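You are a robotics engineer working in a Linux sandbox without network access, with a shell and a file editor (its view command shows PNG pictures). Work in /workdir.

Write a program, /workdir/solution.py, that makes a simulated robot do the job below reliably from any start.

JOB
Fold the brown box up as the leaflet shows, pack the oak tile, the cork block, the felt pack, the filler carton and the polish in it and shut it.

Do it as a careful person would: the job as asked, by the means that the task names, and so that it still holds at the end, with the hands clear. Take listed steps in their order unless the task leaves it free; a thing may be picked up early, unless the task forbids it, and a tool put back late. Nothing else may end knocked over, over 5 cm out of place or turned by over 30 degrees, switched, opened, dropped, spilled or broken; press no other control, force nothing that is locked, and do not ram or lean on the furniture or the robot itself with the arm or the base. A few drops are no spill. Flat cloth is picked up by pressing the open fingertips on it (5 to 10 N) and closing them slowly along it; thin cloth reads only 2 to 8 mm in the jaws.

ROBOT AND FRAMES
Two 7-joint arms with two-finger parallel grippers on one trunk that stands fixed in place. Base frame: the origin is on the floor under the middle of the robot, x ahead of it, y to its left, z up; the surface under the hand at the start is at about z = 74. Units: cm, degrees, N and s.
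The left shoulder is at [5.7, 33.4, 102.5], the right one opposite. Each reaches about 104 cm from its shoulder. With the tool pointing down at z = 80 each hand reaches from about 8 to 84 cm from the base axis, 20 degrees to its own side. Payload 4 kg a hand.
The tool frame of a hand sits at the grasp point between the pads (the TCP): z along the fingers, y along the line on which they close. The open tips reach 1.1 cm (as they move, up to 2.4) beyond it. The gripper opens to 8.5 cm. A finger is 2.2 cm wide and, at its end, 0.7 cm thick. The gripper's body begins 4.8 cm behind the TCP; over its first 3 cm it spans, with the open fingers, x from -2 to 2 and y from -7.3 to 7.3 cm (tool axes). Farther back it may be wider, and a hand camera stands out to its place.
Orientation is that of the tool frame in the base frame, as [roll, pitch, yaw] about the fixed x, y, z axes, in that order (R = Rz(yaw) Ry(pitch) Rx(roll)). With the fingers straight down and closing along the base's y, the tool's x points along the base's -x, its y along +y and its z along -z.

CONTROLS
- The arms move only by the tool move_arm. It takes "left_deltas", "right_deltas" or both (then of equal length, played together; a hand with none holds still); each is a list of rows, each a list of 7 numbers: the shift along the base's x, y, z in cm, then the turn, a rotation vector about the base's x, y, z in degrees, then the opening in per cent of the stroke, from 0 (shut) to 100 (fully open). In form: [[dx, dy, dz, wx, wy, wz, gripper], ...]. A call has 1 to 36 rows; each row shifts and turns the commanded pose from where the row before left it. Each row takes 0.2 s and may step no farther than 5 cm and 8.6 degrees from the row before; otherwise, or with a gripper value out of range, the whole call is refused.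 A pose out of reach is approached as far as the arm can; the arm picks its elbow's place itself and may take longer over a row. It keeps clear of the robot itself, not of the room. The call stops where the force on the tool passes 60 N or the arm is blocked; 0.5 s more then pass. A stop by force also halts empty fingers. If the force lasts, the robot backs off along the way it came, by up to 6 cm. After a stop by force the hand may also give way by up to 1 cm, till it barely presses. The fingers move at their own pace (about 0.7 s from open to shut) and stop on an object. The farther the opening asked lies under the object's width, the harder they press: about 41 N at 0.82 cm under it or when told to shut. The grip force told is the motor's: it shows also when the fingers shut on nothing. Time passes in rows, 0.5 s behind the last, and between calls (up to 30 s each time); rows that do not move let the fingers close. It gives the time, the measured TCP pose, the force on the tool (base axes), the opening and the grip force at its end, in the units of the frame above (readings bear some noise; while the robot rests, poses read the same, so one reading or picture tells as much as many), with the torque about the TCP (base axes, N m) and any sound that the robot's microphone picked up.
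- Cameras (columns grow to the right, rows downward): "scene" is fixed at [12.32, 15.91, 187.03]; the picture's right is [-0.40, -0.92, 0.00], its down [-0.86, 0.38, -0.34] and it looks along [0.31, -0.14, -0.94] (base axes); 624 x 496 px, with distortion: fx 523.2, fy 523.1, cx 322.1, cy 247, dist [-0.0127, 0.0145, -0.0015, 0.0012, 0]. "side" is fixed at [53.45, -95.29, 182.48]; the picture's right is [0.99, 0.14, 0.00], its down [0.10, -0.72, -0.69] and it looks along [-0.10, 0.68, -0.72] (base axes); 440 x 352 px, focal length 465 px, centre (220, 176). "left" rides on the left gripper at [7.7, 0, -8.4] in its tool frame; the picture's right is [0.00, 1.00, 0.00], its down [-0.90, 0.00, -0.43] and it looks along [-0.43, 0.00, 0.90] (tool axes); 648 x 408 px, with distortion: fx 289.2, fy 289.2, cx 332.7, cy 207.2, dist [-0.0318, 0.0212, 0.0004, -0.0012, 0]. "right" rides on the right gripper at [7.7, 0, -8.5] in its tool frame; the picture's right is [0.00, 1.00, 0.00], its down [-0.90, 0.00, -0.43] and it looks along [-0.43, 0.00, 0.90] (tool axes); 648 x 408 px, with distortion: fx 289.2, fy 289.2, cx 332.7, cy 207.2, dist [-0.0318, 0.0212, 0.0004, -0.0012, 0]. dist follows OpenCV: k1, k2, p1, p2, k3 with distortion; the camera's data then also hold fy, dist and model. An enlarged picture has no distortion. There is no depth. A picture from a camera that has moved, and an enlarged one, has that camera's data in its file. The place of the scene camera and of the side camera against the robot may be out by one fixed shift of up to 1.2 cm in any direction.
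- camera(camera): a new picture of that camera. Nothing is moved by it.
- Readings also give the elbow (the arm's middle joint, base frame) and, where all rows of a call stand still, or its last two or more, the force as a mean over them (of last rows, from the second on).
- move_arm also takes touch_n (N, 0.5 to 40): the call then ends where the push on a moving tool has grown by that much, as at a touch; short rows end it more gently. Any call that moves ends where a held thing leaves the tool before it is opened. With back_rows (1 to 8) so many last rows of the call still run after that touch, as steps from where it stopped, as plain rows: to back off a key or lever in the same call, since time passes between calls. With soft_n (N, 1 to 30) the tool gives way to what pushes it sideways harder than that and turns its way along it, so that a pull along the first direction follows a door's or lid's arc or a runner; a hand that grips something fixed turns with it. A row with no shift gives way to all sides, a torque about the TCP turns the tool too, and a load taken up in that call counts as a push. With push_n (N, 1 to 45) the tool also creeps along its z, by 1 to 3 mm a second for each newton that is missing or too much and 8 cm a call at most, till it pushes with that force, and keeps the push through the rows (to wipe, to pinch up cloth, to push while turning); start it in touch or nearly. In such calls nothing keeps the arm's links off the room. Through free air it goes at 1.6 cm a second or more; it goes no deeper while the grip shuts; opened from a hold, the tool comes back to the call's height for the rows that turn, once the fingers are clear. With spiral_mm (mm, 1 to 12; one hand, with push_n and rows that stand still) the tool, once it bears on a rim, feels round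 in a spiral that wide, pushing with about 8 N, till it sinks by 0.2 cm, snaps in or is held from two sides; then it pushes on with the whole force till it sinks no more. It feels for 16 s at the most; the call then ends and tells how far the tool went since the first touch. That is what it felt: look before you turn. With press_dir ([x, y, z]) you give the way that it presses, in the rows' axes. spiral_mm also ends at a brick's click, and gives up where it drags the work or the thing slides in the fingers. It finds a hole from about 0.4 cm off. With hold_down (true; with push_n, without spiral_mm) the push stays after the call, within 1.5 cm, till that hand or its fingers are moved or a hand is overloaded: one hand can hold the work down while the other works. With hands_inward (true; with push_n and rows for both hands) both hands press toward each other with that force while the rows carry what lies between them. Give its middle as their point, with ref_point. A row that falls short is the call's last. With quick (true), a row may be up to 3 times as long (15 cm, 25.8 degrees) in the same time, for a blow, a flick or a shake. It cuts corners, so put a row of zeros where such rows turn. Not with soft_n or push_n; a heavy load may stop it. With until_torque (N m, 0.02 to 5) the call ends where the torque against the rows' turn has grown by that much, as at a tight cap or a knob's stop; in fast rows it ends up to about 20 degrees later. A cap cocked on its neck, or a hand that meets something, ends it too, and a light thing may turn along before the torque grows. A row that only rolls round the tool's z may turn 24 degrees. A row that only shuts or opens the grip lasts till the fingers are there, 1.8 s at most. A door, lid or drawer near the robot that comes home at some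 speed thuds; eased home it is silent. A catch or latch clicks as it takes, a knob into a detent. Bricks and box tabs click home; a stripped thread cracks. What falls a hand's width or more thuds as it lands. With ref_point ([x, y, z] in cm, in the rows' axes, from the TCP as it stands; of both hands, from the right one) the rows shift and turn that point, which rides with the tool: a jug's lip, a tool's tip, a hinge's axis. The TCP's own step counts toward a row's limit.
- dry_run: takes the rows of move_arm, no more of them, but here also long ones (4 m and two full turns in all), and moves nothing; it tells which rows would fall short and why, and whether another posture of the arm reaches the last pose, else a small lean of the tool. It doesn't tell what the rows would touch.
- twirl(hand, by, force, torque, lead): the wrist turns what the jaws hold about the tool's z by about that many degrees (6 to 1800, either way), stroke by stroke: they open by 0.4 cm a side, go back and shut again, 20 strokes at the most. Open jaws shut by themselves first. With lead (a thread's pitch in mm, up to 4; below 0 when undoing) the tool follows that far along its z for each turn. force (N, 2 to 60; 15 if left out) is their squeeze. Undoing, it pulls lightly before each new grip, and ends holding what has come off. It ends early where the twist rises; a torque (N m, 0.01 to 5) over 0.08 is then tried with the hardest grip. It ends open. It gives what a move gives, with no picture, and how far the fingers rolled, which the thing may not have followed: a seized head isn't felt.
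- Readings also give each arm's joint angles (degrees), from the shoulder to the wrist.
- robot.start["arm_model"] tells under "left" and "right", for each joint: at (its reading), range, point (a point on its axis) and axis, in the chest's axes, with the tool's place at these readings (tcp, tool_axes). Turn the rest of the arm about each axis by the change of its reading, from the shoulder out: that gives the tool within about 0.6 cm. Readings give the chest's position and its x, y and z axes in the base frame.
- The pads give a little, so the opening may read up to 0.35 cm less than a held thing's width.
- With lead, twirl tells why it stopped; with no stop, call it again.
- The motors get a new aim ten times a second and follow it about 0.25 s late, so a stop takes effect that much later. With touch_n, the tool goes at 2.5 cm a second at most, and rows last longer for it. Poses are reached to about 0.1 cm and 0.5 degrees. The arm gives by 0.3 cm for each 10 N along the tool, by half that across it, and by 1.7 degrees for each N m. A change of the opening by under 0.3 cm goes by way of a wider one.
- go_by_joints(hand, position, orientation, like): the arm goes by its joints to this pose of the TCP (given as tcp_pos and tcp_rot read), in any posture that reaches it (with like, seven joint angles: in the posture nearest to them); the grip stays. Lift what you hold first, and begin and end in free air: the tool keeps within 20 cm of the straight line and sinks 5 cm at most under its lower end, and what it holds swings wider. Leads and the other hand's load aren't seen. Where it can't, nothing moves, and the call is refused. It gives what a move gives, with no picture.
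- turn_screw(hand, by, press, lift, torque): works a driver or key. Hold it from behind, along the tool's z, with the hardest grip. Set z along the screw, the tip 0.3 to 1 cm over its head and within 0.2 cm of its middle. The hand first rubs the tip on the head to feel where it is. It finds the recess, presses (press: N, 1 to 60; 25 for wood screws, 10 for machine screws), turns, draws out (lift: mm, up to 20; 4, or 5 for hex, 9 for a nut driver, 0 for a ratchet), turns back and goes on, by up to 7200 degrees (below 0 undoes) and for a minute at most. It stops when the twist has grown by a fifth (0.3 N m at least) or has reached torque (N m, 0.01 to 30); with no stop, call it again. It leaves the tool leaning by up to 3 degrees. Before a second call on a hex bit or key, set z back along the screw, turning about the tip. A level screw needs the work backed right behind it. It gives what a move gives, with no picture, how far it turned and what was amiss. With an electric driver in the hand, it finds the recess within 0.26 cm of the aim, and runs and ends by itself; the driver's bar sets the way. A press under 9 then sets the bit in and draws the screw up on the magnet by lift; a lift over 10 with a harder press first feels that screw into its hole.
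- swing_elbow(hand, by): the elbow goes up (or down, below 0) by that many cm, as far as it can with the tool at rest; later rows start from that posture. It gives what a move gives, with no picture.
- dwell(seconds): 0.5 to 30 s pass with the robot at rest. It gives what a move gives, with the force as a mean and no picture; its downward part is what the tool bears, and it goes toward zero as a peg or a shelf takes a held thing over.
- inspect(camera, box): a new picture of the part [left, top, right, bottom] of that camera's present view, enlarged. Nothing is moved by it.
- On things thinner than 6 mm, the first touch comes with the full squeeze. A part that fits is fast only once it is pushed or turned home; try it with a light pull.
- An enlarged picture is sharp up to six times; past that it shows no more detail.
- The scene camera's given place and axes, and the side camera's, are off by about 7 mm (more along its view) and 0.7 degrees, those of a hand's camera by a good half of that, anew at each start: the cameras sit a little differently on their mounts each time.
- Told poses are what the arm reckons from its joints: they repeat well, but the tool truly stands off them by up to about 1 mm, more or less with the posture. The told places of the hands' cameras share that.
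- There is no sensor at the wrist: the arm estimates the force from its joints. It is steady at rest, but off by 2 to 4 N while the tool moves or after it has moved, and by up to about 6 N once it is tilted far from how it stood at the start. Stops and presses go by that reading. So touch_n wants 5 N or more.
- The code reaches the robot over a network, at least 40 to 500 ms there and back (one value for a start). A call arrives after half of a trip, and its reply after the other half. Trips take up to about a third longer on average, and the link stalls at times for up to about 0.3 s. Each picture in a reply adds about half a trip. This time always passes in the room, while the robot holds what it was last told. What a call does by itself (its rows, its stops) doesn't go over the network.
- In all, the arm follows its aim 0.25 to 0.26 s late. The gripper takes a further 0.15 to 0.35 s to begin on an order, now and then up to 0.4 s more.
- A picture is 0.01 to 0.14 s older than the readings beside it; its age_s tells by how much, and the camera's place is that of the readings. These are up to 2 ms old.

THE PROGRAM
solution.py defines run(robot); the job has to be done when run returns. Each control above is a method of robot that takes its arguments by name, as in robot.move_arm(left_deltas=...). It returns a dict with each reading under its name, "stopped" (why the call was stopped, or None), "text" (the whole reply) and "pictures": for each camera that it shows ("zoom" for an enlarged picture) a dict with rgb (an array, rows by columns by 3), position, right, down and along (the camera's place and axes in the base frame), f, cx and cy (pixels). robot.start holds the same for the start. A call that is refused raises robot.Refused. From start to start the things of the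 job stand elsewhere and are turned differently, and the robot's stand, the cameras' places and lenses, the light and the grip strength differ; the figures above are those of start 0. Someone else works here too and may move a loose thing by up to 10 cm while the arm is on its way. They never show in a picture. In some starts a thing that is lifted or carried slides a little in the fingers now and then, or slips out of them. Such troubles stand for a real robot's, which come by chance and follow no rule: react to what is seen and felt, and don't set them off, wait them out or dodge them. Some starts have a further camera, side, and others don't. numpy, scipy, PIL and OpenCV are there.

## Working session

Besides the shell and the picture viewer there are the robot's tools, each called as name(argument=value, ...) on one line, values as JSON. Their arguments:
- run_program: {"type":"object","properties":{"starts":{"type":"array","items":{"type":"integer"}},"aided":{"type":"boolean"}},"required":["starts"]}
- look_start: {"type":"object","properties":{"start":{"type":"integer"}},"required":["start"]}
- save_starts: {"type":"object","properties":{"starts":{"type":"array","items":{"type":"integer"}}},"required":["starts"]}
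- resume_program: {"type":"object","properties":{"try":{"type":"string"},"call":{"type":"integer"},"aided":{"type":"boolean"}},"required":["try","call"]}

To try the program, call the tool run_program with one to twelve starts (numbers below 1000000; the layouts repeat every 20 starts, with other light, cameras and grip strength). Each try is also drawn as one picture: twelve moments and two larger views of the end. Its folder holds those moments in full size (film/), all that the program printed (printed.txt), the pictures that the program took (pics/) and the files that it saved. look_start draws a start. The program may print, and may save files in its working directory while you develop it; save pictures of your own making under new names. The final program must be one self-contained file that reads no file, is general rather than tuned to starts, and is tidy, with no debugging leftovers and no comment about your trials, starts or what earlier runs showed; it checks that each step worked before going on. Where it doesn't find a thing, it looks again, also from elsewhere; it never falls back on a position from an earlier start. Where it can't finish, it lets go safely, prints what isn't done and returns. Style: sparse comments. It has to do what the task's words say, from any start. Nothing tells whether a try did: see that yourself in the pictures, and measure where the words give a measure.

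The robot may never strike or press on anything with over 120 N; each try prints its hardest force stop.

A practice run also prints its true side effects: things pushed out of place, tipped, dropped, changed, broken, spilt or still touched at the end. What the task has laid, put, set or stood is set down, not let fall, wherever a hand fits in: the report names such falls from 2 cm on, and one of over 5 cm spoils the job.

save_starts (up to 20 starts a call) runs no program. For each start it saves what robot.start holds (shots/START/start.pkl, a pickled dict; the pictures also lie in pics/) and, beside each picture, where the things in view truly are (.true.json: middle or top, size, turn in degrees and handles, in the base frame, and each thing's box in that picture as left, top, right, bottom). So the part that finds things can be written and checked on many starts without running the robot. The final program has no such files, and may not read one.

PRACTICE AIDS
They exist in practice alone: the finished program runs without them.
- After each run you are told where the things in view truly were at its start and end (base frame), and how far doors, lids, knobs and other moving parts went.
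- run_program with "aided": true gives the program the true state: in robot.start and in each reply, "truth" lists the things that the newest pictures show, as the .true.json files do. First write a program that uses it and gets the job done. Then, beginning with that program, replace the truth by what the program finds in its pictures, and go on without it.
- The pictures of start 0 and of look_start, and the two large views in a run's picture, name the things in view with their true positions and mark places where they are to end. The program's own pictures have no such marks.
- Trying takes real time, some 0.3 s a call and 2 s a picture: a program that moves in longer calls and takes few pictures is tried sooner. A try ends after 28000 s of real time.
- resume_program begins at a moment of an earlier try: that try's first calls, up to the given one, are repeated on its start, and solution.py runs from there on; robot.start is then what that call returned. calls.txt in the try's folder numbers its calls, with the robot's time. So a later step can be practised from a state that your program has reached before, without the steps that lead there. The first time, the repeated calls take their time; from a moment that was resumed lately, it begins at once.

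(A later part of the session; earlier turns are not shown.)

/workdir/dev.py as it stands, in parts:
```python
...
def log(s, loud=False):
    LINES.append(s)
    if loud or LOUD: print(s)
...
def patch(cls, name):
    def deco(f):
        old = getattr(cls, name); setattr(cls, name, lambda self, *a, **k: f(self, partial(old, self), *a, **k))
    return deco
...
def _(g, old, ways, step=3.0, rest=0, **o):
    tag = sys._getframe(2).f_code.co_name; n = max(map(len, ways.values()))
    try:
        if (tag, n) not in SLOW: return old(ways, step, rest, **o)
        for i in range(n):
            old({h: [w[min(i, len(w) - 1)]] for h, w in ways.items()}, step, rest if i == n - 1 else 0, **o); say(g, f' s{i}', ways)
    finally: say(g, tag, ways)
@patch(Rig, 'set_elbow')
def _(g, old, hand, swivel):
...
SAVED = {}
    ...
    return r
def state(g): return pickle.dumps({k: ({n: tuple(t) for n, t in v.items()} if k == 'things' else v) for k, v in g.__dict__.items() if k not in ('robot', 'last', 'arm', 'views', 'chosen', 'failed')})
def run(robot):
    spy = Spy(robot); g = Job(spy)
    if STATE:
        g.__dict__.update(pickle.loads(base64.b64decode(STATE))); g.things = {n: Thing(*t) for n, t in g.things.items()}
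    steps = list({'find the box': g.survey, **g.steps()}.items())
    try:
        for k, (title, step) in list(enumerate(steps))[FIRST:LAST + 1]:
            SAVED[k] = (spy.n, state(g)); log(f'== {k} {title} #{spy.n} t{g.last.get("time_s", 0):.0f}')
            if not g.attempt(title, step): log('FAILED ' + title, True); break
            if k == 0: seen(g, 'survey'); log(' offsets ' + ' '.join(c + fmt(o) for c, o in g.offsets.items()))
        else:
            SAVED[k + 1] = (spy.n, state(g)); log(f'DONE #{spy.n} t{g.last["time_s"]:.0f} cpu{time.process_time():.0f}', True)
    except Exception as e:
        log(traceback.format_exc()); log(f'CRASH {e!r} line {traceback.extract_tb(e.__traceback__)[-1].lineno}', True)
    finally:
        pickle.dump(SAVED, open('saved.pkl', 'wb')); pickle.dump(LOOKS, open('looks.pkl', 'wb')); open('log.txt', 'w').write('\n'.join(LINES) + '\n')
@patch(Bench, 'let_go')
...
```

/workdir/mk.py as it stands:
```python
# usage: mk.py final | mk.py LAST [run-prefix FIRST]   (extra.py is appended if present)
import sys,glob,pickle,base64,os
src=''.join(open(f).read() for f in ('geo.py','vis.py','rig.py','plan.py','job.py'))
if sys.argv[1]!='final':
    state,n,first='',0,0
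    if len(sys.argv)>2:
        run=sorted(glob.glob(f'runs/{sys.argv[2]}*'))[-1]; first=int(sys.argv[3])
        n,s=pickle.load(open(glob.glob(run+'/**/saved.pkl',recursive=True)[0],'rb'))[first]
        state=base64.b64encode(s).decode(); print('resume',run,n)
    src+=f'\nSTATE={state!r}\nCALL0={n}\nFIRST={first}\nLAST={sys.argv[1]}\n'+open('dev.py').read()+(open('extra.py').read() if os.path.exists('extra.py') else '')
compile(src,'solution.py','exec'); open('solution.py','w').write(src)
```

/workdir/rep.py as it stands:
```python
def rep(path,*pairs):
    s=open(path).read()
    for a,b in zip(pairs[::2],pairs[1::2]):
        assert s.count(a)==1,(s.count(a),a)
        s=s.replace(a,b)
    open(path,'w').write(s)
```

run_program(starts=[24,25,30,33,34,35,28,36], aided=true)

```text
start 24: the program crashed; ended at 10 s after 5 calls; force stops 0; side effects: none; picture: runs/039_start24/film.png
truly, at the start (base frame, cm): brown box middle [55.8, -6.0, 74.1], turned -26.0 degrees; oak tile middle [43.6, 18.3, 74.9], turned 84.0 degrees; brown box inside top [55.9, -5.9, 74.3], turned -26.0 degrees; cork block middle [53.4, 37.4, 74.9], turned 115.0 degrees; felt pack middle [45.6, -49.2, 74.9], turned -32.0 degrees; filler carton middle [54.7, -48.2, 74.8], turned -94.0 degrees; polish middle [43.9, -38.6, 74.9], turned 126.0 degrees; brown box left back ear middle [50.2, 11.2, 74.1], turned to 0.0 degrees (shut 90.0, open 0.0); brown box left lid wing middle [56.8, 22.5, 74.1], turned to 0.0 degrees (shut 90.0, open 0.0); brown box back wall middle [61.6, 5.8, 74.1], turned to -0.0 degrees (shut 90.0, open 0.0); brown box lid middle [67.1, 17.1, 74.1], turned to 0.0 degrees (shut 90.0, open 0.0); brown box left side middle [44.5, -0.5, 74.1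], turned to 0.0 degrees (shut 90.0, open 0.0); brown box inner wall middle [47.6, -22.8, 74.1], turned to 0.0 degrees (shut 90.0, open 0.0); brown box wall top middle [48.8, -20.3, 74.1], turned to 0.0 degrees (shut 90.0, open 0.0); brown box front wall middle [50.1, -17.8, 74.1], turned to -0.0 degrees (shut 90.0, open 0.0); brown box lid flap middle [72.4, 28.0, 74.1], turned to 0.0 degrees (shut 90.0, open 0.0)
truly, at the end (base frame, cm): brown box middle [55.8, -6.0, 74.1], turned -26.0 degrees; oak tile middle [43.6, 18.3, 74.9], turned 84.0 degrees; brown box inside top [55.9, -5.9, 74.3], turned -26.0 degrees; cork block middle [53.4, 37.4, 74.9], turned 115.0 degrees; felt pack middle [45.6, -49.2, 74.9], turned -32.0 degrees; filler carton middle [54.7, -48.2, 74.8], turned -94.0 degrees; polish middle [43.9, -38.6, 74.9], turned 126.0 degrees; brown box lid middle [67.1, 17.1, 74.1], turned to 0.0 degrees (shut 90.0, open 0.0); brown box front wall middle [50.1, -17.8, 74.1], turned to -0.0 degrees (shut 90.0, open 0.0); brown box wall top middle [48.8, -20.3, 74.1], turned to 0.0 degrees (shut 90.0, open 0.0); brown box inner wall middle [47.6, -22.8, 74.1], turned to 0.0 degrees (shut 90.0, open 0.0); brown box back wall middle [61.6, 5.8, 74.1], turned to -0.0 degrees (shut 90.0, open 0.0); brown box right lid wing middle [77.7, 12.3, 74.1], turned to 0.0 degrees (shut 90.0, open 0.0); brown box left lid wing middle [56.8, 22.5, 74.1], turned to 0.0 degrees (shut 90.0, open 0.0); brown box left front ear middle [38.7, -12.4, 74.1], turned to -0.0 degrees (shut 90.0, open 0.0); brown box right front ear middle [61.3, -23.5, 74.1], turned to -0.0 degrees (shut 90.0, open 0.0)
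truly, parts that move: brown box left back ear turns from 90 (shut) to 0 (open) degrees: 0 at the start, 0 to 0 on the way, 0 at the end; brown box left lid wing turns from 90 (shut) to 0 (open) degrees: 0 at the start, 0 to 0 on the way, 0 at the end; brown box back wall turns from 90 (shut) to 0 (open) degrees: -0 at the start, -0 to -0 on the way, -0 at the end; brown box lid turns from 90 (shut) to 0 (open) degrees: 0 at the start, 0 to 0 on the way, 0 at the end; brown box left side turns from 90 (shut) to 0 (open) degrees: 0 at the start, 0 to 0 on the way, 0 at the end; brown box inner wall turns from 90 (shut) to 0 (open) degrees: 0 at the start, 0 to 0 on the way, 0 at the end; brown box wall top turns from 90 (shut) to 0 (open) degrees: 0 at the start, 0 to 0 on the way, 0 at the end; brown box front wall turns from 90 (shut) to 0 (open) degrees: -0 at the start, -0 to -0 on the way, -0 at the end
Traceback (most recent call last):
  File "solution.py", line 1364, in run
    if not g.attempt(title, step): log('FAILED ' + title, True); break
           ~~~~~~~~~^^^^^^^^^^^^^
  File "solution.py", line 1235, in attempt
    step()
    ~~~~^^
  File "solution.py", line 671, in survey
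    self.take_views()
    ~~~~~~~~~~~~~~~^^
  File "solution.py", line 1311, in <lambda>
    old = getattr(cls, name); setattr(cls, name, lambda self, *a, **k: f(self, partial(old, self), *a, **k))
                                                                       ~^^^^^^^^^^^^^^^^^^^^^^^^^^^^^^^^^^^
  File "solution.py", line 1349, in _
    old(); LOOKS.append((g.robot.n, state(g), pickle.dumps(g.robot.truth)))
                                    ~~~~~^^^
  File "solution.py", line 1355, in state
    def state(g): return pickle.dumps({k: ({n: tuple(t) for n, t in v.items()} if k == 'things' else v) for k, v in g.__dict__.items() if k not in ('robot', 'last', 'arm', 'views')})
                         ~~~~~~~~~~~~^^^^^^^^^^^^^^^^^^^^^^^^^^^^^^^^^^^^^^^^^^^^^^^^^^^^^^^^^^^^^^^^^^^^^^^^^^^^^^^^^^^^^^^^^^^^^^^^^^^^^^^^^^^^^^^^^^^^^^^^^^^^^^^^^^^^^^^^^^^^^^^^^
_pickle.PicklingError: Can't pickle <class '<run_path>.Choice'>: import of module '<run_path>' failed

start 25: the program crashed; ended at 21 s after 8 calls; force stops 0; side effects: none; picture: runs/039_start25/film.png
truly, at the start (base frame, cm): brown box middle [40.1, -16.7, 74.1], turned -19.0 degrees; oak tile middle [71.5, 20.8, 74.9], turned 163.0 degrees; brown box inside top [40.2, -16.5, 74.3], turned -19.0 degrees; cork block middle [42.8, 38.4, 74.9], turned 48.0 degrees; felt pack middle [43.6, -49.9, 74.9], turned 147.0 degrees; filler carton middle [53.1, -53.1, 74.8], turned 173.0 degrees; polish middle [27.5, -43.5, 74.9], turned -50.0 degrees; brown box right front ear middle [47.8, -33.3, 74.1], turned to -0.0 degrees (shut 90.0, open 0.0); brown box inner wall middle [34.1, -34.4, 74.1], turned to 0.0 degrees (shut 90.0, open 0.0); brown box wall top middle [35.0, -31.8, 74.1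], turned to 0.0 degrees (shut 90.0, open 0.0); brown box front wall middle [35.9, -29.1, 74.1], turned to -0.0 degrees (shut 90.0, open 0.0); brown box right side middle [52.1, -20.8, 74.1], turned to 0.0 degrees (shut 90.0, open 0.0); leaflet middle [74.4, -22.2, 87.3], turned -98.0 degrees; brown box left back ear middle [32.4, -0.3, 74.1], turned to 0.0 degrees (shut 90.0, open 0.0); brown box back wall middle [44.4, -4.3, 74.1], turned to -0.0 degrees (shut 90.0, open 0.0); brown box left lid wing middle [37.5, 11.7, 74.1], turned to 0.0 degrees (shut 90.0, open 0.0)
truly, at the end (base frame, cm): brown box middle [40.1, -16.7, 74.1], turned -19.0 degrees; oak tile middle [71.5, 20.8, 74.9], turned 163.0 degrees; brown box inside top [40.2, -16.5, 74.3], turned -19.0 degrees; cork block middle [42.8, 38.4, 74.9], turned 48.0 degrees; felt pack middle [43.6, -49.9, 74.9], turned 147.0 degrees; filler carton middle [53.1, -53.1, 74.8], turned 173.0 degrees; polish middle [27.5, -43.5, 74.9], turned -50.0 degrees; brown box front wall middle [35.9, -29.1, 74.1], turned to -0.0 degrees (shut 90.0, open 0.0); brown box lid middle [48.4, 7.7, 74.1], turned to 0.0 degrees (shut 90.0, open 0.0); brown box wall top middle [35.0, -31.8, 74.1], turned to 0.0 degrees (shut 90.0, open 0.0); brown box inner wall middle [34.1, -34.4, 74.1], turned to 0.0 degrees (shut 90.0, open 0.0); brown box back wall middle [44.4, -4.3, 74.1], turned to -0.0 degrees (shut 90.0, open 0.0); brown box left lid wing middle [37.5, 11.7, 74.1], turned to 0.0 degrees (shut 90.0, open 0.0); brown box right lid wing middle [59.5, 4.2, 74.1], turned to 0.0 degrees (shut 90.0, open 0.0); brown box left front ear middle [23.9, -25.2, 74.1], turned to -0.0 degrees (shut 90.0, open 0.0); brown box right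 front ear middle [47.8, -33.3, 74.1], turned to -0.0 degrees (shut 90.0, open 0.0)
truly, parts that move: brown box right front ear turns from 90 (shut) to 0 (open) degrees: -0 at the start, -0 to -0 on the way, -0 at the end; brown box inner wall turns from 90 (shut) to 0 (open) degrees: 0 at the start, 0 to 0 on the way, 0 at the end; brown box wall top turns from 90 (shut) to 0 (open) degrees: 0 at the start, 0 to 0 on the way, 0 at the end; brown box front wall turns from 90 (shut) to 0 (open) degrees: -0 at the start, -0 to -0 on the way, -0 at the end; brown box right side turns from 90 (shut) to 0 (open) degrees: 0 at the start, 0 to 0 on the way, 0 at the end; brown box left back ear turns from 90 (shut) to 0 (open) degrees: 0 at the start, 0 to 0 on the way, 0 at the end; brown box back wall turns from 90 (shut) to 0 (open) degrees: -0 at the start, -0 to -0 on the way, -0 at the end; brown box left lid wing turns from 90 (shut) to 0 (open) degrees: 0 at the start, 0 to 0 on the way, 0 at the end
Traceback (most recent call last):
  File "solution.py", line 1364, in run
    if not g.attempt(title, step): log('FAILED ' + title, True); break
           ~~~~~~~~~^^^^^^^^^^^^^
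  File "solution.py", line 1235, in attempt
    step()
    ~~~~^^
  File "solution.py", line 671, in survey
    self.take_views()
    ~~~~~~~~~~~~~~~^^
  File "solution.py", line 1311, in <lambda>
    old = getattr(cls, name); setattr(cls, name, lambda self, *a, **k: f(self, partial(old, self), *a, **k))
                                                                       ~^^^^^^^^^^^^^^^^^^^^^^^^^^^^^^^^^^^
  File "solution.py", line 1349, in _
    old(); LOOKS.append((g.robot.n, state(g), pickle.dumps(g.robot.truth)))
                                    ~~~~~^^^
  File "solution.py", line 1355, in state
    def state(g): return pickle.dumps({k: ({n: tuple(t) for n, t in v.items()} if k == 'things' else v) for k, v in g.__dict__.items() if k not in ('robot', 'last', 'arm', 'views')})
                         ~~~~~~~~~~~~^^^^^^^^^^^^^^^^^^^^^^^^^^^^^^^^^^^^^^^^^^^^^^^^^^^^^^^^^^^^^^^^^^^^^^^^^^^^^^^^^^^^^^^^^^^^^^^^^^^^^^^^^^^^^^^^^^^^^^^^^^^^^^^^^^^^^^^^^^^^^^^^^
_pickle.PicklingError: Can't pickle <class '<run_path>.Choice'>: import of module '<run_path>' failed

start 30: the program crashed; ended at 11 s after 6 calls; force stops 0; side effects: none; picture: runs/039_start30/film.png
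truly, at the start (base frame, cm): brown box middle [62.4, -5.6, 74.1], turned -16.0 degrees; oak tile middle [71.0, 39.7, 74.9], turned 44.0 degrees; brown box inside top [62.5, -5.5, 74.3], turned -16.0 degrees; cork block middle [57.6, 42.8, 74.9], turned -31.0 degrees; felt pack middle [62.8, -36.8, 74.9], turned 60.0 degrees; filler carton middle [73.9, -32.9, 74.8], turned -37.0 degrees; polish middle [53.1, -33.4, 74.9], turned -148.0 degrees; brown box left back ear middle [54.0, 10.4, 74.1], turned to 0.0 degrees (shut 90.0, open 0.0); brown box inner wall middle [57.2, -23.5, 74.1], turned to 0.0 degrees (shut 90.0, open 0.0); brown box left front ear middle [46.6, -14.8, 74.1], turned to -0.0 degrees (shut 90.0, open 0.0); brown box wall top middle [58.0, -20.9, 74.1], turned to 0.0 degrees (shut 90.0, open 0.0); brown box front wall middle [58.8, -18.2, 74.1], turned to -0.0 degrees (shut 90.0, open 0.0); brown box left side middle [50.3, -2.1, 74.1], turned to 0.0 degrees (shut 90.0, open 0.0); brown box left lid wing middle [58.6, 22.6, 74.1], turned to 0.0 degrees (shut 90.0, open 0.0); brown box back wall middle [66.1, 7.0, 74.1], turned to -0.0 degrees (shut 90.0, open 0.0); brown box right front ear middle [70.8, -21.9, 74.1], turned to -0.0 degrees (shut 90.0, open 0.0)
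truly, at the end (base frame, cm): brown box middle [62.4, -5.6, 74.1], turned -16.0 degrees; oak tile middle [71.0, 39.7, 74.9], turned 44.0 degrees; brown box inside top [62.5, -5.5, 74.3], turned -16.0 degrees; cork block middle [57.6, 42.8, 74.9], turned -31.0 degrees; felt pack middle [62.8, -36.8, 74.9], turned 60.0 degrees; filler carton middle [73.9, -32.9, 74.8], turned -37.0 degrees; polish middle [53.1, -33.4, 74.9], turned -148.0 degrees; brown box front wall middle [58.8, -18.2, 74.1], turned to -0.0 degrees (shut 90.0, open 0.0); brown box wall top middle [58.0, -20.9, 74.1], turned to 0.0 degrees (shut 90.0, open 0.0); brown box lid middle [69.7, 19.0, 74.1], turned to 0.0 degrees (shut 90.0, open 0.0); brown box left lid wing middle [58.6, 22.6, 74.1], turned to 0.0 degrees (shut 90.0, open 0.0); brown box inner wall middle [57.2, -23.5, 74.1], turned to 0.0 degrees (shut 90.0, open 0.0); brown box back wall middle [66.1, 7.0, 74.1], turned to -0.0 degrees (shut 90.0, open 0.0); brown box left back ear middle [54.0, 10.4, 74.1], turned to 0.0 degrees (shut 90.0, open 0.0); brown box right front ear middle [70.8, -21.9, 74.1], turned to -0.0 degrees (shut 90.0, open 0.0); brown box left front ear middle [46.6, -14.8, 74.1], turned to -0.0 degrees (shut 90.0, open 0.0)
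truly, parts that move: brown box left back ear turns from 90 (shut) to 0 (open) degrees: 0 at the start, 0 to 0 on the way, 0 at the end; brown box inner wall turns from 90 (shut) to 0 (open) degrees: 0 at the start, 0 to 0 on the way, 0 at the end; brown box left front ear turns from 90 (shut) to 0 (open) degrees: -0 at the start, -0 to -0 on the way, -0 at the end; brown box wall top turns from 90 (shut) to 0 (open) degrees: 0 at the start, 0 to 0 on the way, 0 at the end; brown box front wall turns from 90 (shut) to 0 (open) degrees: -0 at the start, -0 to -0 on the way, -0 at the end; brown box left side turns from 90 (shut) to 0 (open) degrees: 0 at the start, 0 to 0 on the way, 0 at the end; brown box left lid wing turns from 90 (shut) to 0 (open) degrees: 0 at the start, 0 to 0 on the way, 0 at the end; brown box back wall turns from 90 (shut) to 0 (open) degrees: -0 at the start, -0 to -0 on the way, -0 at the end
Traceback (most recent call last):
  File "solution.py", line 1364, in run
    if not g.attempt(title, step): log('FAILED ' + title, True); break
           ~~~~~~~~~^^^^^^^^^^^^^
  File "solution.py", line 1235, in attempt
    step()
    ~~~~^^
  File "solution.py", line 671, in survey
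    self.take_views()
    ~~~~~~~~~~~~~~~^^
  File "solution.py", line 1311, in <lambda>
    old = getattr(cls, name); setattr(cls, name, lambda self, *a, **k: f(self, partial(old, self), *a, **k))
                                                                       ~^^^^^^^^^^^^^^^^^^^^^^^^^^^^^^^^^^^
  File "solution.py", line 1349, in _
    old(); LOOKS.append((g.robot.n, state(g), pickle.dumps(g.robot.truth)))
                                    ~~~~~^^^
  File "solution.py", line 1355, in state
    def state(g): return pickle.dumps({k: ({n: tuple(t) for n, t in v.items()} if k == 'things' else v) for k, v in g.__dict__.items() if k not in ('robot', 'last', 'arm', 'views')})
                         ~~~~~~~~~~~~^^^^^^^^^^^^^^^^^^^^^^^^^^^^^^^^^^^^^^^^^^^^^^^^^^^^^^^^^^^^^^^^^^^^^^^^^^^^^^^^^^^^^^^^^^^^^^^^^^^^^^^^^^^^^^^^^^^^^^^^^^^^^^^^^^^^^^^^^^^^^^^^^
_pickle.PicklingError: Can't pickle <class '<run_path>.Choice'>: import of module '<run_path>' failed

start 33: the program crashed; ended at 16 s after 7 calls; force stops 0; side effects: none; picture: runs/039_start33/film.png
truly, at the start (base frame, cm): brown box middle [56.8, -22.0, 74.1], turned -23.0 degrees; oak tile middle [78.6, 31.0, 74.9], turned -145.0 degrees; brown box inside top [56.9, -21.8, 74.3], turned -23.0 degrees; cork block middle [50.7, 23.3, 74.9], turned -89.0 degrees; felt pack middle [53.1, -52.0, 74.9], turned 128.0 degrees; filler carton middle [77.1, -52.7, 74.8], turned -96.0 degrees; polish middle [42.9, -43.3, 74.9], turned -112.0 degrees; brown box inner wall middle [49.6, -39.2, 74.1], turned to 0.0 degrees (shut 90.0, open 0.0); brown box wall top middle [50.7, -36.6, 74.1], turned to 0.0 degrees (shut 90.0, open 0.0); brown box front wall middle [51.7, -34.1, 74.1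], turned to -0.0 degrees (shut 90.0, open 0.0); brown box left lid wing middle [56.1, 6.6, 74.1], turned to 0.0 degrees (shut 90.0, open 0.0); brown box left back ear middle [50.2, -5.0, 74.1], turned to 0.0 degrees (shut 90.0, open 0.0); brown box right front ear middle [63.3, -39.0, 74.1], turned to -0.0 degrees (shut 90.0, open 0.0); brown box lid middle [66.7, 1.8, 74.1], turned to 0.0 degrees (shut 90.0, open 0.0); brown box back wall middle [61.9, -9.8, 74.1], turned to -0.0 degrees (shut 90.0, open 0.0); brown box left front ear middle [40.1, -29.3, 74.1], turned to -0.0 degrees (shut 90.0, open 0.0)
truly, at the end (base frame, cm): brown box middle [56.8, -22.0, 74.1], turned -23.0 degrees; oak tile middle [78.6, 31.0, 74.9], turned -145.0 degrees; brown box inside top [56.9, -21.8, 74.3], turned -23.0 degrees; cork block middle [50.7, 23.3, 74.9], turned -89.0 degrees; felt pack middle [53.1, -52.0, 74.9], turned 128.0 degrees; filler carton middle [77.1, -52.7, 74.8], turned -96.0 degrees; polish middle [42.9, -43.3, 74.9], turned -112.0 degrees; brown box front wall middle [51.7, -34.1, 74.1], turned to -0.0 degrees (shut 90.0, open 0.0); brown box wall top middle [50.7, -36.6, 74.1], turned to 0.0 degrees (shut 90.0, open 0.0); brown box lid middle [66.7, 1.8, 74.1], turned to 0.0 degrees (shut 90.0, open 0.0); brown box left lid wing middle [56.1, 6.6, 74.1], turned to 0.0 degrees (shut 90.0, open 0.0); brown box inner wall middle [49.6, -39.2, 74.1], turned to 0.0 degrees (shut 90.0, open 0.0); brown box back wall middle [61.9, -9.8, 74.1], turned to -0.0 degrees (shut 90.0, open 0.0); brown box left back ear middle [50.2, -5.0, 74.1], turned to 0.0 degrees (shut 90.0, open 0.0); brown box right front ear middle [63.3, -39.0, 74.1], turned to -0.0 degrees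 (shut 90.0, open 0.0); brown box left front ear middle [40.1, -29.3, 74.1], turned to -0.0 degrees (shut 90.0, open 0.0)
truly, parts that move: brown box inner wall turns from 90 (shut) to 0 (open) degrees: 0 at the start, 0 to 0 on the way, 0 at the end; brown box wall top turns from 90 (shut) to 0 (open) degrees: 0 at the start, 0 to 0 on the way, 0 at the end; brown box front wall turns from 90 (shut) to 0 (open) degrees: -0 at the start, -0 to -0 on the way, -0 at the end; brown box left lid wing turns from 90 (shut) to 0 (open) degrees: 0 at the start, 0 to 0 on the way, 0 at the end; brown box left back ear turns from 90 (shut) to 0 (open) degrees: 0 at the start, 0 to 0 on the way, 0 at the end; brown box right front ear turns from 90 (shut) to 0 (open) degrees: -0 at the start, -0 to -0 on the way, -0 at the end; brown box lid turns from 90 (shut) to 0 (open) degrees: 0 at the start, 0 to 0 on the way, 0 at the end; brown box back wall turns from 90 (shut) to 0 (open) degrees: -0 at the start, -0 to -0 on the way, -0 at the end
Traceback (most recent call last):
  File "solution.py", line 1364, in run
    if not g.attempt(title, step): log('FAILED ' + title, True); break
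           ~~~~~~~~~^^^^^^^^^^^^^
  File "solution.py", line 1235, in attempt
    step()
    ~~~~^^
  File "solution.py", line 671, in survey
    self.take_views()
    ~~~~~~~~~~~~~~~^^
  File "solution.py", line 1311, in <lambda>
    old = getattr(cls, name); setattr(cls, name, lambda self, *a, **k: f(self, partial(old, self), *a, **k))
                                                                       ~^^^^^^^^^^^^^^^^^^^^^^^^^^^^^^^^^^^
  File "solution.py", line 1349, in _
    old(); LOOKS.append((g.robot.n, state(g), pickle.dumps(g.robot.truth)))
                                    ~~~~~^^^
  File "solution.py", line 1355, in state
    def state(g): return pickle.dumps({k: ({n: tuple(t) for n, t in v.items()} if k == 'things' else v) for k, v in g.__dict__.items() if k not in ('robot', 'last', 'arm', 'views')})
                         ~~~~~~~~~~~~^^^^^^^^^^^^^^^^^^^^^^^^^^^^^^^^^^^^^^^^^^^^^^^^^^^^^^^^^^^^^^^^^^^^^^^^^^^^^^^^^^^^^^^^^^^^^^^^^^^^^^^^^^^^^^^^^^^^^^^^^^^^^^^^^^^^^^^^^^^^^^^^^
_pickle.PicklingError: Can't pickle <class '<run_path>.Choice'>: import of module '<run_path>' failed

start 34: the program crashed; ended at 12 s after 6 calls; force stops 0; side effects: none; picture: runs/039_start34/film.png
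truly, at the start (base frame, cm): brown box middle [48.5, -9.9, 74.1], turned 16.0 degrees; oak tile middle [58.6, 31.9, 74.9], turned -96.0 degrees; brown box inside top [48.5, -9.7, 74.3], turned 16.0 degrees; cork block middle [68.1, 46.8, 74.9], turned -129.0 degrees; felt pack middle [37.5, -38.5, 74.9], turned 123.0 degrees; filler carton middle [51.2, -45.3, 74.8], turned 49.0 degrees; polish middle [31.9, -28.2, 74.9], turned -105.0 degrees; brown box right lid wing middle [52.4, 18.4, 74.1], turned to 0.0 degrees (shut 90.0, open 0.0); brown box wall top middle [53.0, -25.1, 74.1], turned to -0.0 degrees (shut 90.0, open 0.0); brown box inner wall middle [53.8, -27.8, 74.1], turned to 0.0 degrees (shut 90.0, open 0.0); brown box front wall middle [52.2, -22.5, 74.1], turned to -0.0 degrees (shut 90.0, open 0.0); brown box left front ear middle [40.2, -26.1, 74.1], turned to -0.0 degrees (shut 90.0, open 0.0); brown box lid middle [41.3, 14.8, 74.1], turned to 0.0 degrees (shut 90.0, open 0.0); brown box right back ear middle [56.9, 6.2, 74.1], turned to 0.0 degrees (shut 90.0, open 0.0); brown box lid flap middle [37.9, 26.5, 74.1], turned to 0.0 degrees (shut 90.0, open 0.0); brown box back wall middle [44.8, 2.7, 74.1], turned to -0.0 degrees (shut 90.0, open 0.0)
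truly, at the end (base frame, cm): brown box middle [48.5, -9.9, 74.1], turned 16.0 degrees; oak tile middle [58.6, 31.9, 74.9], turned -96.0 degrees; brown box inside top [48.5, -9.7, 74.3], turned 16.0 degrees; cork block middle [68.1, 46.8, 74.9], turned -129.0 degrees; felt pack middle [37.5, -38.5, 74.9], turned 123.0 degrees; filler carton middle [51.2, -45.3, 74.8], turned 49.0 degrees; polish middle [31.9, -28.2, 74.9], turned -105.0 degrees; brown box lid middle [41.3, 14.8, 74.1], turned to 0.0 degrees (shut 90.0, open 0.0); brown box front wall middle [52.2, -22.5, 74.1], turned to -0.0 degrees (shut 90.0, open 0.0); brown box wall top middle [53.0, -25.1, 74.1], turned to -0.0 degrees (shut 90.0, open 0.0); brown box back wall middle [44.8, 2.7, 74.1], turned to -0.0 degrees (shut 90.0, open 0.0); brown box inner wall middle [53.8, -27.8, 74.1], turned to 0.0 degrees (shut 90.0, open 0.0); brown box left lid wing middle [30.0, 11.9, 74.1], turned to 0.0 degrees (shut 90.0, open 0.0); brown box right lid wing middle [52.4, 18.4, 74.1], turned to 0.0 degrees (shut 90.0, open 0.0); brown box left front ear middle [40.2, -26.1, 74.1], turned to -0.0 degrees (shut 90.0, open 0.0); brown box right front ear middle [64.4, -19.0, 74.1], turned to -0.0 degrees (shut 90.0, open 0.0)
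truly, parts that move: brown box right lid wing turns from 90 (shut) to 0 (open) degrees: 0 at the start, 0 to 0 on the way, 0 at the end; brown box wall top turns from 90 (shut) to 0 (open) degrees: -0 at the start, -0 to -0 on the way, -0 at the end; brown box inner wall turns from 90 (shut) to 0 (open) degrees: 0 at the start, 0 to 0 on the way, 0 at the end; brown box front wall turns from 90 (shut) to 0 (open) degrees: -0 at the start, -0 to -0 on the way, -0 at the end; brown box left front ear turns from 90 (shut) to 0 (open) degrees: -0 at the start, -0 to -0 on the way, -0 at the end; brown box lid turns from 90 (shut) to 0 (open) degrees: 0 at the start, 0 to 0 on the way, 0 at the end; brown box right back ear turns from 90 (shut) to 0 (open) degrees: 0 at the start, 0 to 0 on the way, 0 at the end; brown box lid flap turns from 90 (shut) to 0 (open) degrees: 0 at the start, 0 to 0 on the way, 0 at the end
Traceback (most recent call last):
  File "solution.py", line 1364, in run
    if not g.attempt(title, step): log('FAILED ' + title, True); break
           ~~~~~~~~~^^^^^^^^^^^^^
  File "solution.py", line 1235, in attempt
    step()
    ~~~~^^
  File "solution.py", line 671, in survey
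    self.take_views()
    ~~~~~~~~~~~~~~~^^
  File "solution.py", line 1311, in <lambda>
    old = getattr(cls, name); setattr(cls, name, lambda self, *a, **k: f(self, partial(old, self), *a, **k))
                                                                       ~^^^^^^^^^^^^^^^^^^^^^^^^^^^^^^^^^^^
  File "solution.py", line 1349, in _
    old(); LOOKS.append((g.robot.n, state(g), pickle.dumps(g.robot.truth)))
                                    ~~~~~^^^
  File "solution.py", line 1355, in state
    def state(g): return pickle.dumps({k: ({n: tuple(t) for n, t in v.items()} if k == 'things' else v) for k, v in g.__dict__.items() if k not in ('robot', 'last', 'arm', 'views')})
                         ~~~~~~~~~~~~^^^^^^^^^^^^^^^^^^^^^^^^^^^^^^^^^^^^^^^^^^^^^^^^^^^^^^^^^^^^^^^^^^^^^^^^^^^^^^^^^^^^^^^^^^^^^^^^^^^^^^^^^^^^^^^^^^^^^^^^^^^^^^^^^^^^^^^^^^^^^^^^^
_pickle.PicklingError: Can't pickle <class '<run_path>.Choice'>: import of module '<run_path>' failed

start 35: the program crashed; ended at 7 s after 5 calls; force stops 0; side effects: none; picture: runs/039_start35/film.png
truly, at the start (base frame, cm): brown box middle [60.5, 4.5, 74.1], turned -15.0 degrees; oak tile middle [85.9, 46.9, 74.9], turned 46.0 degrees; brown box inside top [60.5, 4.7, 74.3], turned -15.0 degrees; cork block middle [59.5, 51.7, 74.9], turned -89.0 degrees; felt pack middle [54.6, -23.1, 74.9], turned 157.0 degrees; filler carton middle [77.0, -35.9, 74.8], turned 171.0 degrees; polish middle [52.5, -37.7, 74.9], turned 100.0 degrees; brown box left back ear middle [51.7, 20.4, 74.1], turned to 0.0 degrees (shut 90.0, open 0.0); brown box left lid wing middle [56.0, 32.7, 74.1], turned to 0.0 degrees (shut 90.0, open 0.0); brown box left side middle [48.3, 7.8, 74.1], turned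 to 0.0 degrees (shut 90.0, open 0.0); brown box back wall middle [63.9, 17.2, 74.1], turned to -0.0 degrees (shut 90.0, open 0.0); brown box lid middle [67.1, 29.4, 74.1], turned to 0.0 degrees (shut 90.0, open 0.0); brown box inner wall middle [55.7, -13.5, 74.1], turned to 0.0 degrees (shut 90.0, open 0.0); brown box wall top middle [56.4, -10.9, 74.1], turned to 0.0 degrees (shut 90.0, open 0.0); brown box front wall middle [57.1, -8.2, 74.1], turned to -0.0 degrees (shut 90.0, open 0.0); brown box lid flap middle [70.2, 41.1, 74.1], turned to 0.0 degrees (shut 90.0, open 0.0)
truly, at the end (base frame, cm): brown box middle [60.5, 4.5, 74.1], turned -15.0 degrees; oak tile middle [85.9, 46.9, 74.9], turned 46.0 degrees; brown box inside top [60.5, 4.7, 74.3], turned -15.0 degrees; cork block middle [59.5, 51.7, 74.9], turned -89.0 degrees; felt pack middle [54.6, -23.1, 74.9], turned 157.0 degrees; filler carton middle [77.0, -35.9, 74.8], turned 171.0 degrees; polish middle [52.5, -37.7, 74.9], turned 100.0 degrees; brown box lid middle [67.1, 29.4, 74.1], turned to 0.0 degrees (shut 90.0, open 0.0); brown box front wall middle [57.1, -8.2, 74.1], turned to -0.0 degrees (shut 90.0, open 0.0); brown box wall top middle [56.4, -10.9, 74.1], turned to 0.0 degrees (shut 90.0, open 0.0); brown box inner wall middle [55.7, -13.5, 74.1], turned to 0.0 degrees (shut 90.0, open 0.0); brown box back wall middle [63.9, 17.2, 74.1], turned to -0.0 degrees (shut 90.0, open 0.0); brown box right lid wing middle [78.5, 26.7, 74.1], turned to 0.0 degrees (shut 90.0, open 0.0); brown box left lid wing middle [56.0, 32.7, 74.1], turned to 0.0 degrees (shut 90.0, open 0.0); brown box right front ear middle [69.3, -11.5, 74.1], turned to -0.0 degrees (shut 90.0, open 0.0); brown box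 left front ear middle [44.9, -5.0, 74.1], turned to -0.0 degrees (shut 90.0, open 0.0)
truly, parts that move: brown box left back ear turns from 90 (shut) to 0 (open) degrees: 0 at the start, 0 to 0 on the way, 0 at the end; brown box left lid wing turns from 90 (shut) to 0 (open) degrees: 0 at the start, 0 to 0 on the way, 0 at the end; brown box left side turns from 90 (shut) to 0 (open) degrees: 0 at the start, 0 to 0 on the way, 0 at the end; brown box back wall turns from 90 (shut) to 0 (open) degrees: -0 at the start, -0 to -0 on the way, -0 at the end; brown box lid turns from 90 (shut) to 0 (open) degrees: 0 at the start, 0 to 0 on the way, 0 at the end; brown box inner wall turns from 90 (shut) to 0 (open) degrees: 0 at the start, 0 to 0 on the way, 0 at the end; brown box wall top turns from 90 (shut) to 0 (open) degrees: 0 at the start, 0 to 0 on the way, 0 at the end; brown box front wall turns from 90 (shut) to 0 (open) degrees: -0 at the start, -0 to -0 on the way, -0 at the end
Traceback (most recent call last):
  File "solution.py", line 1364, in run
    if not g.attempt(title, step): log('FAILED ' + title, True); break
           ~~~~~~~~~^^^^^^^^^^^^^
  File "solution.py", line 1235, in attempt
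    step()
    ~~~~^^
  File "solution.py", line 671, in survey
    self.take_views()
    ~~~~~~~~~~~~~~~^^
  File "solution.py", line 1311, in <lambda>
    old = getattr(cls, name); setattr(cls, name, lambda self, *a, **k: f(self, partial(old, self), *a, **k))
                                                                       ~^^^^^^^^^^^^^^^^^^^^^^^^^^^^^^^^^^^
  File "solution.py", line 1349, in _
    old(); LOOKS.append((g.robot.n, state(g), pickle.dumps(g.robot.truth)))
                                    ~~~~~^^^
  File "solution.py", line 1355, in state
    def state(g): return pickle.dumps({k: ({n: tuple(t) for n, t in v.items()} if k == 'things' else v) for k, v in g.__dict__.items() if k not in ('robot', 'last', 'arm', 'views')})
                         ~~~~~~~~~~~~^^^^^^^^^^^^^^^^^^^^^^^^^^^^^^^^^^^^^^^^^^^^^^^^^^^^^^^^^^^^^^^^^^^^^^^^^^^^^^^^^^^^^^^^^^^^^^^^^^^^^^^^^^^^^^^^^^^^^^^^^^^^^^^^^^^^^^^^^^^^^^^^^
_pickle.PicklingError: Can't pickle <class '<run_path>.Choice'>: import of module '<run_path>' failed

start 28: the program crashed; ended at 17 s after 7 calls; force stops 0; side effects: none; picture: runs/039_start28/film.png
truly, at the start (base frame, cm): brown box middle [48.7, -6.7, 74.1], turned -21.0 degrees; oak tile middle [40.9, 34.7, 74.9], turned -125.0 degrees; brown box inside top [48.8, -6.5, 74.3], turned -21.0 degrees; cork block middle [61.7, 44.0, 74.9], turned 39.0 degrees; felt pack middle [48.3, -37.4, 74.9], turned 89.0 degrees; filler carton middle [60.5, -35.5, 74.8], turned 6.0 degrees; polish middle [56.9, -48.4, 74.9], turned 11.0 degrees; brown box right front ear middle [55.6, -23.6, 74.1], turned to -0.0 degrees (shut 90.0, open 0.0); brown box inner wall middle [41.9, -24.0, 74.1], turned to 0.0 degrees (shut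 90.0, open 0.0); brown box wall top middle [42.9, -21.5, 74.1], turned to 0.0 degrees (shut 90.0, open 0.0); brown box front wall middle [43.9, -18.9, 74.1], turned to -0.0 degrees (shut 90.0, open 0.0); brown box left back ear middle [41.8, 10.1, 74.1], turned to 0.0 degrees (shut 90.0, open 0.0); brown box back wall middle [53.5, 5.5, 74.1], turned to -0.0 degrees (shut 90.0, open 0.0); brown box left lid wing middle [47.4, 21.8, 74.1], turned to 0.0 degrees (shut 90.0, open 0.0); brown box left side middle [37.0, -2.1, 74.1], turned to 0.0 degrees (shut 90.0, open 0.0); brown box lid middle [58.1, 17.3, 74.1], turned to 0.0 degrees (shut 90.0, open 0.0)
truly, at the end (base frame, cm): brown box middle [48.7, -6.7, 74.1], turned -21.0 degrees; oak tile middle [40.9, 34.7, 74.9], turned -125.0 degrees; brown box inside top [48.8, -6.5, 74.3], turned -21.0 degrees; cork block middle [61.7, 44.0, 74.9], turned 39.0 degrees; felt pack middle [48.3, -37.4, 74.9], turned 89.0 degrees; filler carton middle [60.5, -35.5, 74.8], turned 6.0 degrees; polish middle [56.9, -48.4, 74.9], turned 11.0 degrees; brown box front wall middle [43.9, -18.9, 74.1], turned to -0.0 degrees (shut 90.0, open 0.0); brown box lid middle [58.1, 17.3, 74.1], turned to 0.0 degrees (shut 90.0, open 0.0); brown box wall top middle [42.9, -21.5, 74.1], turned to 0.0 degrees (shut 90.0, open 0.0); brown box inner wall middle [41.9, -24.0, 74.1], turned to 0.0 degrees (shut 90.0, open 0.0); brown box back wall middle [53.5, 5.5, 74.1], turned to -0.0 degrees (shut 90.0, open 0.0); brown box left lid wing middle [47.4, 21.8, 74.1], turned to 0.0 degrees (shut 90.0, open 0.0); brown box right lid wing middle [69.1, 13.3, 74.1], turned to 0.0 degrees (shut 90.0, open 0.0); brown box left front ear middle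 [32.2, -14.4, 74.1], turned to -0.0 degrees (shut 90.0, open 0.0); brown box right front ear middle [55.6, -23.6, 74.1], turned to -0.0 degrees (shut 90.0, open 0.0)
truly, parts that move: brown box right front ear turns from 90 (shut) to 0 (open) degrees: -0 at the start, -0 to -0 on the way, -0 at the end; brown box inner wall turns from 90 (shut) to 0 (open) degrees: 0 at the start, 0 to 0 on the way, 0 at the end; brown box wall top turns from 90 (shut) to 0 (open) degrees: 0 at the start, 0 to 0 on the way, 0 at the end; brown box front wall turns from 90 (shut) to 0 (open) degrees: -0 at the start, -0 to -0 on the way, -0 at the end; brown box left back ear turns from 90 (shut) to 0 (open) degrees: 0 at the start, 0 to 0 on the way, 0 at the end; brown box back wall turns from 90 (shut) to 0 (open) degrees: -0 at the start, -0 to -0 on the way, -0 at the end; brown box left lid wing turns from 90 (shut) to 0 (open) degrees: 0 at the start, 0 to 0 on the way, 0 at the end; brown box left side turns from 90 (shut) to 0 (open) degrees: 0 at the start, 0 to 0 on the way, 0 at the end
Traceback (most recent call last):
  File "solution.py", line 1364, in run
    if not g.attempt(title, step): log('FAILED ' + title, True); break
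           ~~~~~~~~~^^^^^^^^^^^^^
  File "solution.py", line 1235, in attempt
    step()
    ~~~~^^
  File "solution.py", line 671, in survey
    self.take_views()
    ~~~~~~~~~~~~~~~^^
  File "solution.py", line 1311, in <lambda>
    old = getattr(cls, name); setattr(cls, name, lambda self, *a, **k: f(self, partial(old, self), *a, **k))
                                                                       ~^^^^^^^^^^^^^^^^^^^^^^^^^^^^^^^^^^^
  File "solution.py", line 1349, in _
    old(); LOOKS.append((g.robot.n, state(g), pickle.dumps(g.robot.truth)))
                                    ~~~~~^^^
  File "solution.py", line 1355, in state
    def state(g): return pickle.dumps({k: ({n: tuple(t) for n, t in v.items()} if k == 'things' else v) for k, v in g.__dict__.items() if k not in ('robot', 'last', 'arm', 'views')})
                         ~~~~~~~~~~~~^^^^^^^^^^^^^^^^^^^^^^^^^^^^^^^^^^^^^^^^^^^^^^^^^^^^^^^^^^^^^^^^^^^^^^^^^^^^^^^^^^^^^^^^^^^^^^^^^^^^^^^^^^^^^^^^^^^^^^^^^^^^^^^^^^^^^^^^^^^^^^^^^
_pickle.PicklingError: Can't pickle <class '<run_path>.Choice'>: import of module '<run_path>' failed

start 36: the program crashed; ended at 17 s after 7 calls; force stops 0; side effects: none; picture: runs/039_start36/film.png
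truly, at the start (base frame, cm): brown box middle [53.4, -2.4, 74.1], turned -5.0 degrees; oak tile middle [73.3, 39.2, 74.9], turned -7.0 degrees; brown box inside top [53.4, -2.3, 74.3], turned -5.0 degrees; cork block middle [47.5, 43.9, 74.9], turned 37.0 degrees; felt pack middle [62.5, -35.9, 74.9], turned 33.0 degrees; filler carton middle [45.6, -31.6, 74.8], turned -125.0 degrees; polish middle [51.7, -44.0, 74.9], turned 120.0 degrees; brown box inner wall middle [51.7, -21.0, 74.1], turned to 0.0 degrees (shut 90.0, open 0.0); brown box wall top middle [52.0, -18.3, 74.1], turned to 0.0 degrees (shut 90.0, open 0.0); brown box front wall middle [52.2, -15.5, 74.1], turned to -0.0 degrees (shut 90.0, open 0.0); brown box right front ear middle [64.8, -16.8, 74.1], turned to -0.0 degrees (shut 90.0, open 0.0); brown box left back ear middle [42.0, 11.7, 74.1], turned to 0.0 degrees (shut 90.0, open 0.0); brown box back wall middle [54.6, 10.6, 74.1], turned to -0.0 degrees (shut 90.0, open 0.0); brown box left front ear middle [39.7, -14.5, 74.1], turned to -0.0 degrees (shut 90.0, open 0.0); brown box left side middle [40.8, -1.3, 74.1], turned to 0.0 degrees (shut 90.0, open 0.0); brown box left lid wing middle [44.1, 24.6, 74.1], turned to 0.0 degrees (shut 90.0, open 0.0)
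truly, at the end (base frame, cm): brown box middle [53.4, -2.4, 74.1], turned -5.0 degrees; oak tile middle [73.3, 39.2, 74.9], turned -7.0 degrees; brown box inside top [53.4, -2.3, 74.3], turned -5.0 degrees; cork block middle [47.5, 43.9, 74.9], turned 37.0 degrees; felt pack middle [62.5, -35.9, 74.9], turned 33.0 degrees; filler carton middle [45.6, -31.6, 74.8], turned -125.0 degrees; polish middle [51.7, -44.0, 74.9], turned 120.0 degrees; brown box front wall middle [52.2, -15.5, 74.1], turned to -0.0 degrees (shut 90.0, open 0.0); brown box lid middle [55.7, 23.2, 74.1], turned to 0.0 degrees (shut 90.0, open 0.0); brown box wall top middle [52.0, -18.3, 74.1], turned to 0.0 degrees (shut 90.0, open 0.0); brown box inner wall middle [51.7, -21.0, 74.1], turned to 0.0 degrees (shut 90.0, open 0.0); brown box back wall middle [54.6, 10.6, 74.1], turned to -0.0 degrees (shut 90.0, open 0.0); brown box left lid wing middle [44.1, 24.6, 74.1], turned to 0.0 degrees (shut 90.0, open 0.0); brown box right lid wing middle [67.3, 22.5, 74.1], turned to 0.0 degrees (shut 90.0, open 0.0); brown box right front ear middle [64.8, -16.8, 74.1], turned to -0.0 degrees (shut 90.0, open 0.0); brown box left front ear middle [39.7, -14.5, 74.1], turned to -0.0 degrees (shut 90.0, open 0.0)
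truly, parts that move: brown box inner wall turns from 90 (shut) to 0 (open) degrees: 0 at the start, 0 to 0 on the way, 0 at the end; brown box wall top turns from 90 (shut) to 0 (open) degrees: 0 at the start, 0 to 0 on the way, 0 at the end; brown box front wall turns from 90 (shut) to 0 (open) degrees: -0 at the start, -0 to -0 on the way, -0 at the end; brown box right front ear turns from 90 (shut) to 0 (open) degrees: -0 at the start, -0 to -0 on the way, -0 at the end; brown box left back ear turns from 90 (shut) to 0 (open) degrees: 0 at the start, 0 to 0 on the way, 0 at the end; brown box back wall turns from 90 (shut) to 0 (open) degrees: -0 at the start, -0 to -0 on the way, -0 at the end; brown box left front ear turns from 90 (shut) to 0 (open) degrees: -0 at the start, -0 to -0 on the way, -0 at the end; brown box left side turns from 90 (shut) to 0 (open) degrees: 0 at the start, 0 to 0 on the way, 0 at the end
Traceback (most recent call last):
  File "solution.py", line 1364, in run
    if not g.attempt(title, step): log('FAILED ' + title, True); break
           ~~~~~~~~~^^^^^^^^^^^^^
  File "solution.py", line 1235, in attempt
    step()
    ~~~~^^
  File "solution.py", line 671, in survey
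    self.take_views()
    ~~~~~~~~~~~~~~~^^
  File "solution.py", line 1311, in <lambda>
    old = getattr(cls, name); setattr(cls, name, lambda self, *a, **k: f(self, partial(old, self), *a, **k))
                                                                       ~^^^^^^^^^^^^^^^^^^^^^^^^^^^^^^^^^^^
  File "solution.py", line 1349, in _
    old(); LOOKS.append((g.robot.n, state(g), pickle.dumps(g.robot.truth)))
                                    ~~~~~^^^
  File "solution.py", line 1355, in state
    def state(g): return pickle.dumps({k: ({n: tuple(t) for n, t in v.items()} if k == 'things' else v) for k, v in g.__dict__.items() if k not in ('robot', 'last', 'arm', 'views')})
                         ~~~~~~~~~~~~^^^^^^^^^^^^^^^^^^^^^^^^^^^^^^^^^^^^^^^^^^^^^^^^^^^^^^^^^^^^^^^^^^^^^^^^^^^^^^^^^^^^^^^^^^^^^^^^^^^^^^^^^^^^^^^^^^^^^^^^^^^^^^^^^^^^^^^^^^^^^^^^^
_pickle.PicklingError: Can't pickle <class '<run_path>.Choice'>: import of module '<run_path>' failed
```

```bash
cd /workdir && python3 - <<'E'
from rep import rep
rep('dev.py',"('robot', 'last', 'arm', 'views')","('robot', 'last', 'arm', 'views', 'chosen', 'failed')",
"""    finally:
        pickle.dump(SAVED""","""    except Exception as e:
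        log(traceback.format_exc()); log(f'CRASH {e!r} line {traceback.extract_tb(e.__traceback__)[-1].lineno}', True)
    finally:
        pickle.dump(SAVED""")
E
cat > extra.py <<'E'
@patch(Job, 'steps')
def _(g, old):
    return {k: f for k, f in old().items() if 'cork' in k or 'polish' in k}
E
python3 mk.py 99
```

```text
(no output)
```

run_program(starts=[23], aided=true)

```text
start 23: the program ran to its end; ended at 156 s after 85 calls; force stops 0; side effects: none; picture: runs/040_start23/film.png
truly, at the start (base frame, cm): brown box middle [47.6, -5.7, 74.1], turned -17.0 degrees; oak tile middle [75.3, 39.3, 74.9], turned 30.0 degrees; brown box inside top [47.7, -5.6, 74.3], turned -17.0 degrees; cork block middle [42.1, 40.5, 74.9], turned 159.0 degrees; felt pack middle [36.0, -44.4, 74.9], turned 15.0 degrees; filler carton middle [54.7, -41.6, 74.8], turned -138.0 degrees; polish middle [34.1, -32.1, 74.9], turned -92.0 degrees; brown box lid middle [55.3, 18.8, 74.1], turned to 0.0 degrees (shut 90.0, open 0.0); brown box left lid wing middle [44.3, 22.6, 74.1], turned to 0.0 degrees (shut 90.0, open 0.0); brown box back wall middle [51.6, 6.8, 74.1], turned to -0.0 degrees (shut 90.0, open 0.0); brown box left back ear middle [39.5, 10.5, 74.1], turned to 0.0 degrees (shut 90.0, open 0.0); brown box lid flap middle [59.0, 30.4, 74.1], turned to 0.0 degrees (shut 90.0, open 0.0); brown box right lid wing middle [66.5, 15.6, 74.1], turned to 0.0 degrees (shut 90.0, open 0.0); brown box inner wall middle [42.0, -23.5, 74.1], turned to 0.0 degrees (shut 90.0, open 0.0); brown box wall top middle [42.9, -20.9, 74.1], turned to 0.0 degrees (shut 90.0, open 0.0); brown box right front ear middle [55.7, -22.2, 74.1], turned to -0.0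 degrees (shut 90.0, open 0.0)
truly, at the end (base frame, cm): brown box middle [47.6, -5.7, 74.1], turned -17.0 degrees; oak tile middle [75.3, 39.3, 74.9], turned 30.0 degrees; brown box inside top [47.7, -5.6, 74.3], turned -17.0 degrees; cork block middle [46.5, -8.9, 75.2], turned -107.0 degrees; felt pack middle [36.0, -44.4, 74.9], turned 15.0 degrees; filler carton middle [54.7, -41.6, 74.8], turned -138.0 degrees; polish middle [52.6, -10.7, 75.2], turned 164.0 degrees; brown box right side middle [59.7, -9.5, 74.2], turned to 0.0 degrees (shut 90.0, open 0.0); brown box front wall middle [43.7, -18.3, 74.2], turned to 0.0 degrees (shut 90.0, open 0.0); brown box right front ear middle [55.7, -22.2, 74.2], turned to 0.0 degrees (shut 90.0, open 0.0); brown box wall top middle [42.9, -20.9, 74.2], turned to -0.0 degrees (shut 90.0, open 0.0); brown box right lid wing middle [66.5, 15.6, 74.2], turned to 0.0 degrees (shut 90.0, open 0.0); brown box lid middle [55.3, 18.8, 74.2], turned to -0.0 degrees (shut 90.0, open 0.0); brown box inner wall middle [42.0, -23.5, 74.2], turned to -0.0 degrees (shut 90.0, open 0.0); brown box back wall middle [51.6, 6.8, 74.2], turned to 0.0 degrees (shut 90.0, open 0.0); brown box right back ear middle [63.6, 3.0, 74.2], turned to 0.0 degrees (shut 90.0, open 0.0)
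truly, parts that move: brown box lid turns from 90 (shut) to 0 (open) degrees: 0 at the start, 0 to 0 on the way, -0 at the end; brown box left lid wing turns from 90 (shut) to 0 (open) degrees: 0 at the start, 0 to 0 on the way, -0 at the end; brown box back wall turns from 90 (shut) to 0 (open) degrees: -0 at the start, -0 to -0 on the way, 0 at the end; brown box left back ear turns from 90 (shut) to 0 (open) degrees: 0 at the start, 0 to 0 on the way, 0 at the end; brown box lid flap turns from 90 (shut) to 0 (open) degrees: 0 at the start, 0 to 0 on the way, 0 at the end; brown box right lid wing turns from 90 (shut) to 0 (open) degrees: 0 at the start, 0 to 0 on the way, 0 at the end; brown box inner wall turns from 90 (shut) to 0 (open) degrees: 0 at the start, 0 to 0 on the way, -0 at the end; brown box wall top turns from 90 (shut) to 0 (open) degrees: 0 at the start, 0 to 0 on the way, -0 at the end
Could not pack the polish: it is not in its place
DONE #85 t153 cpu35
```

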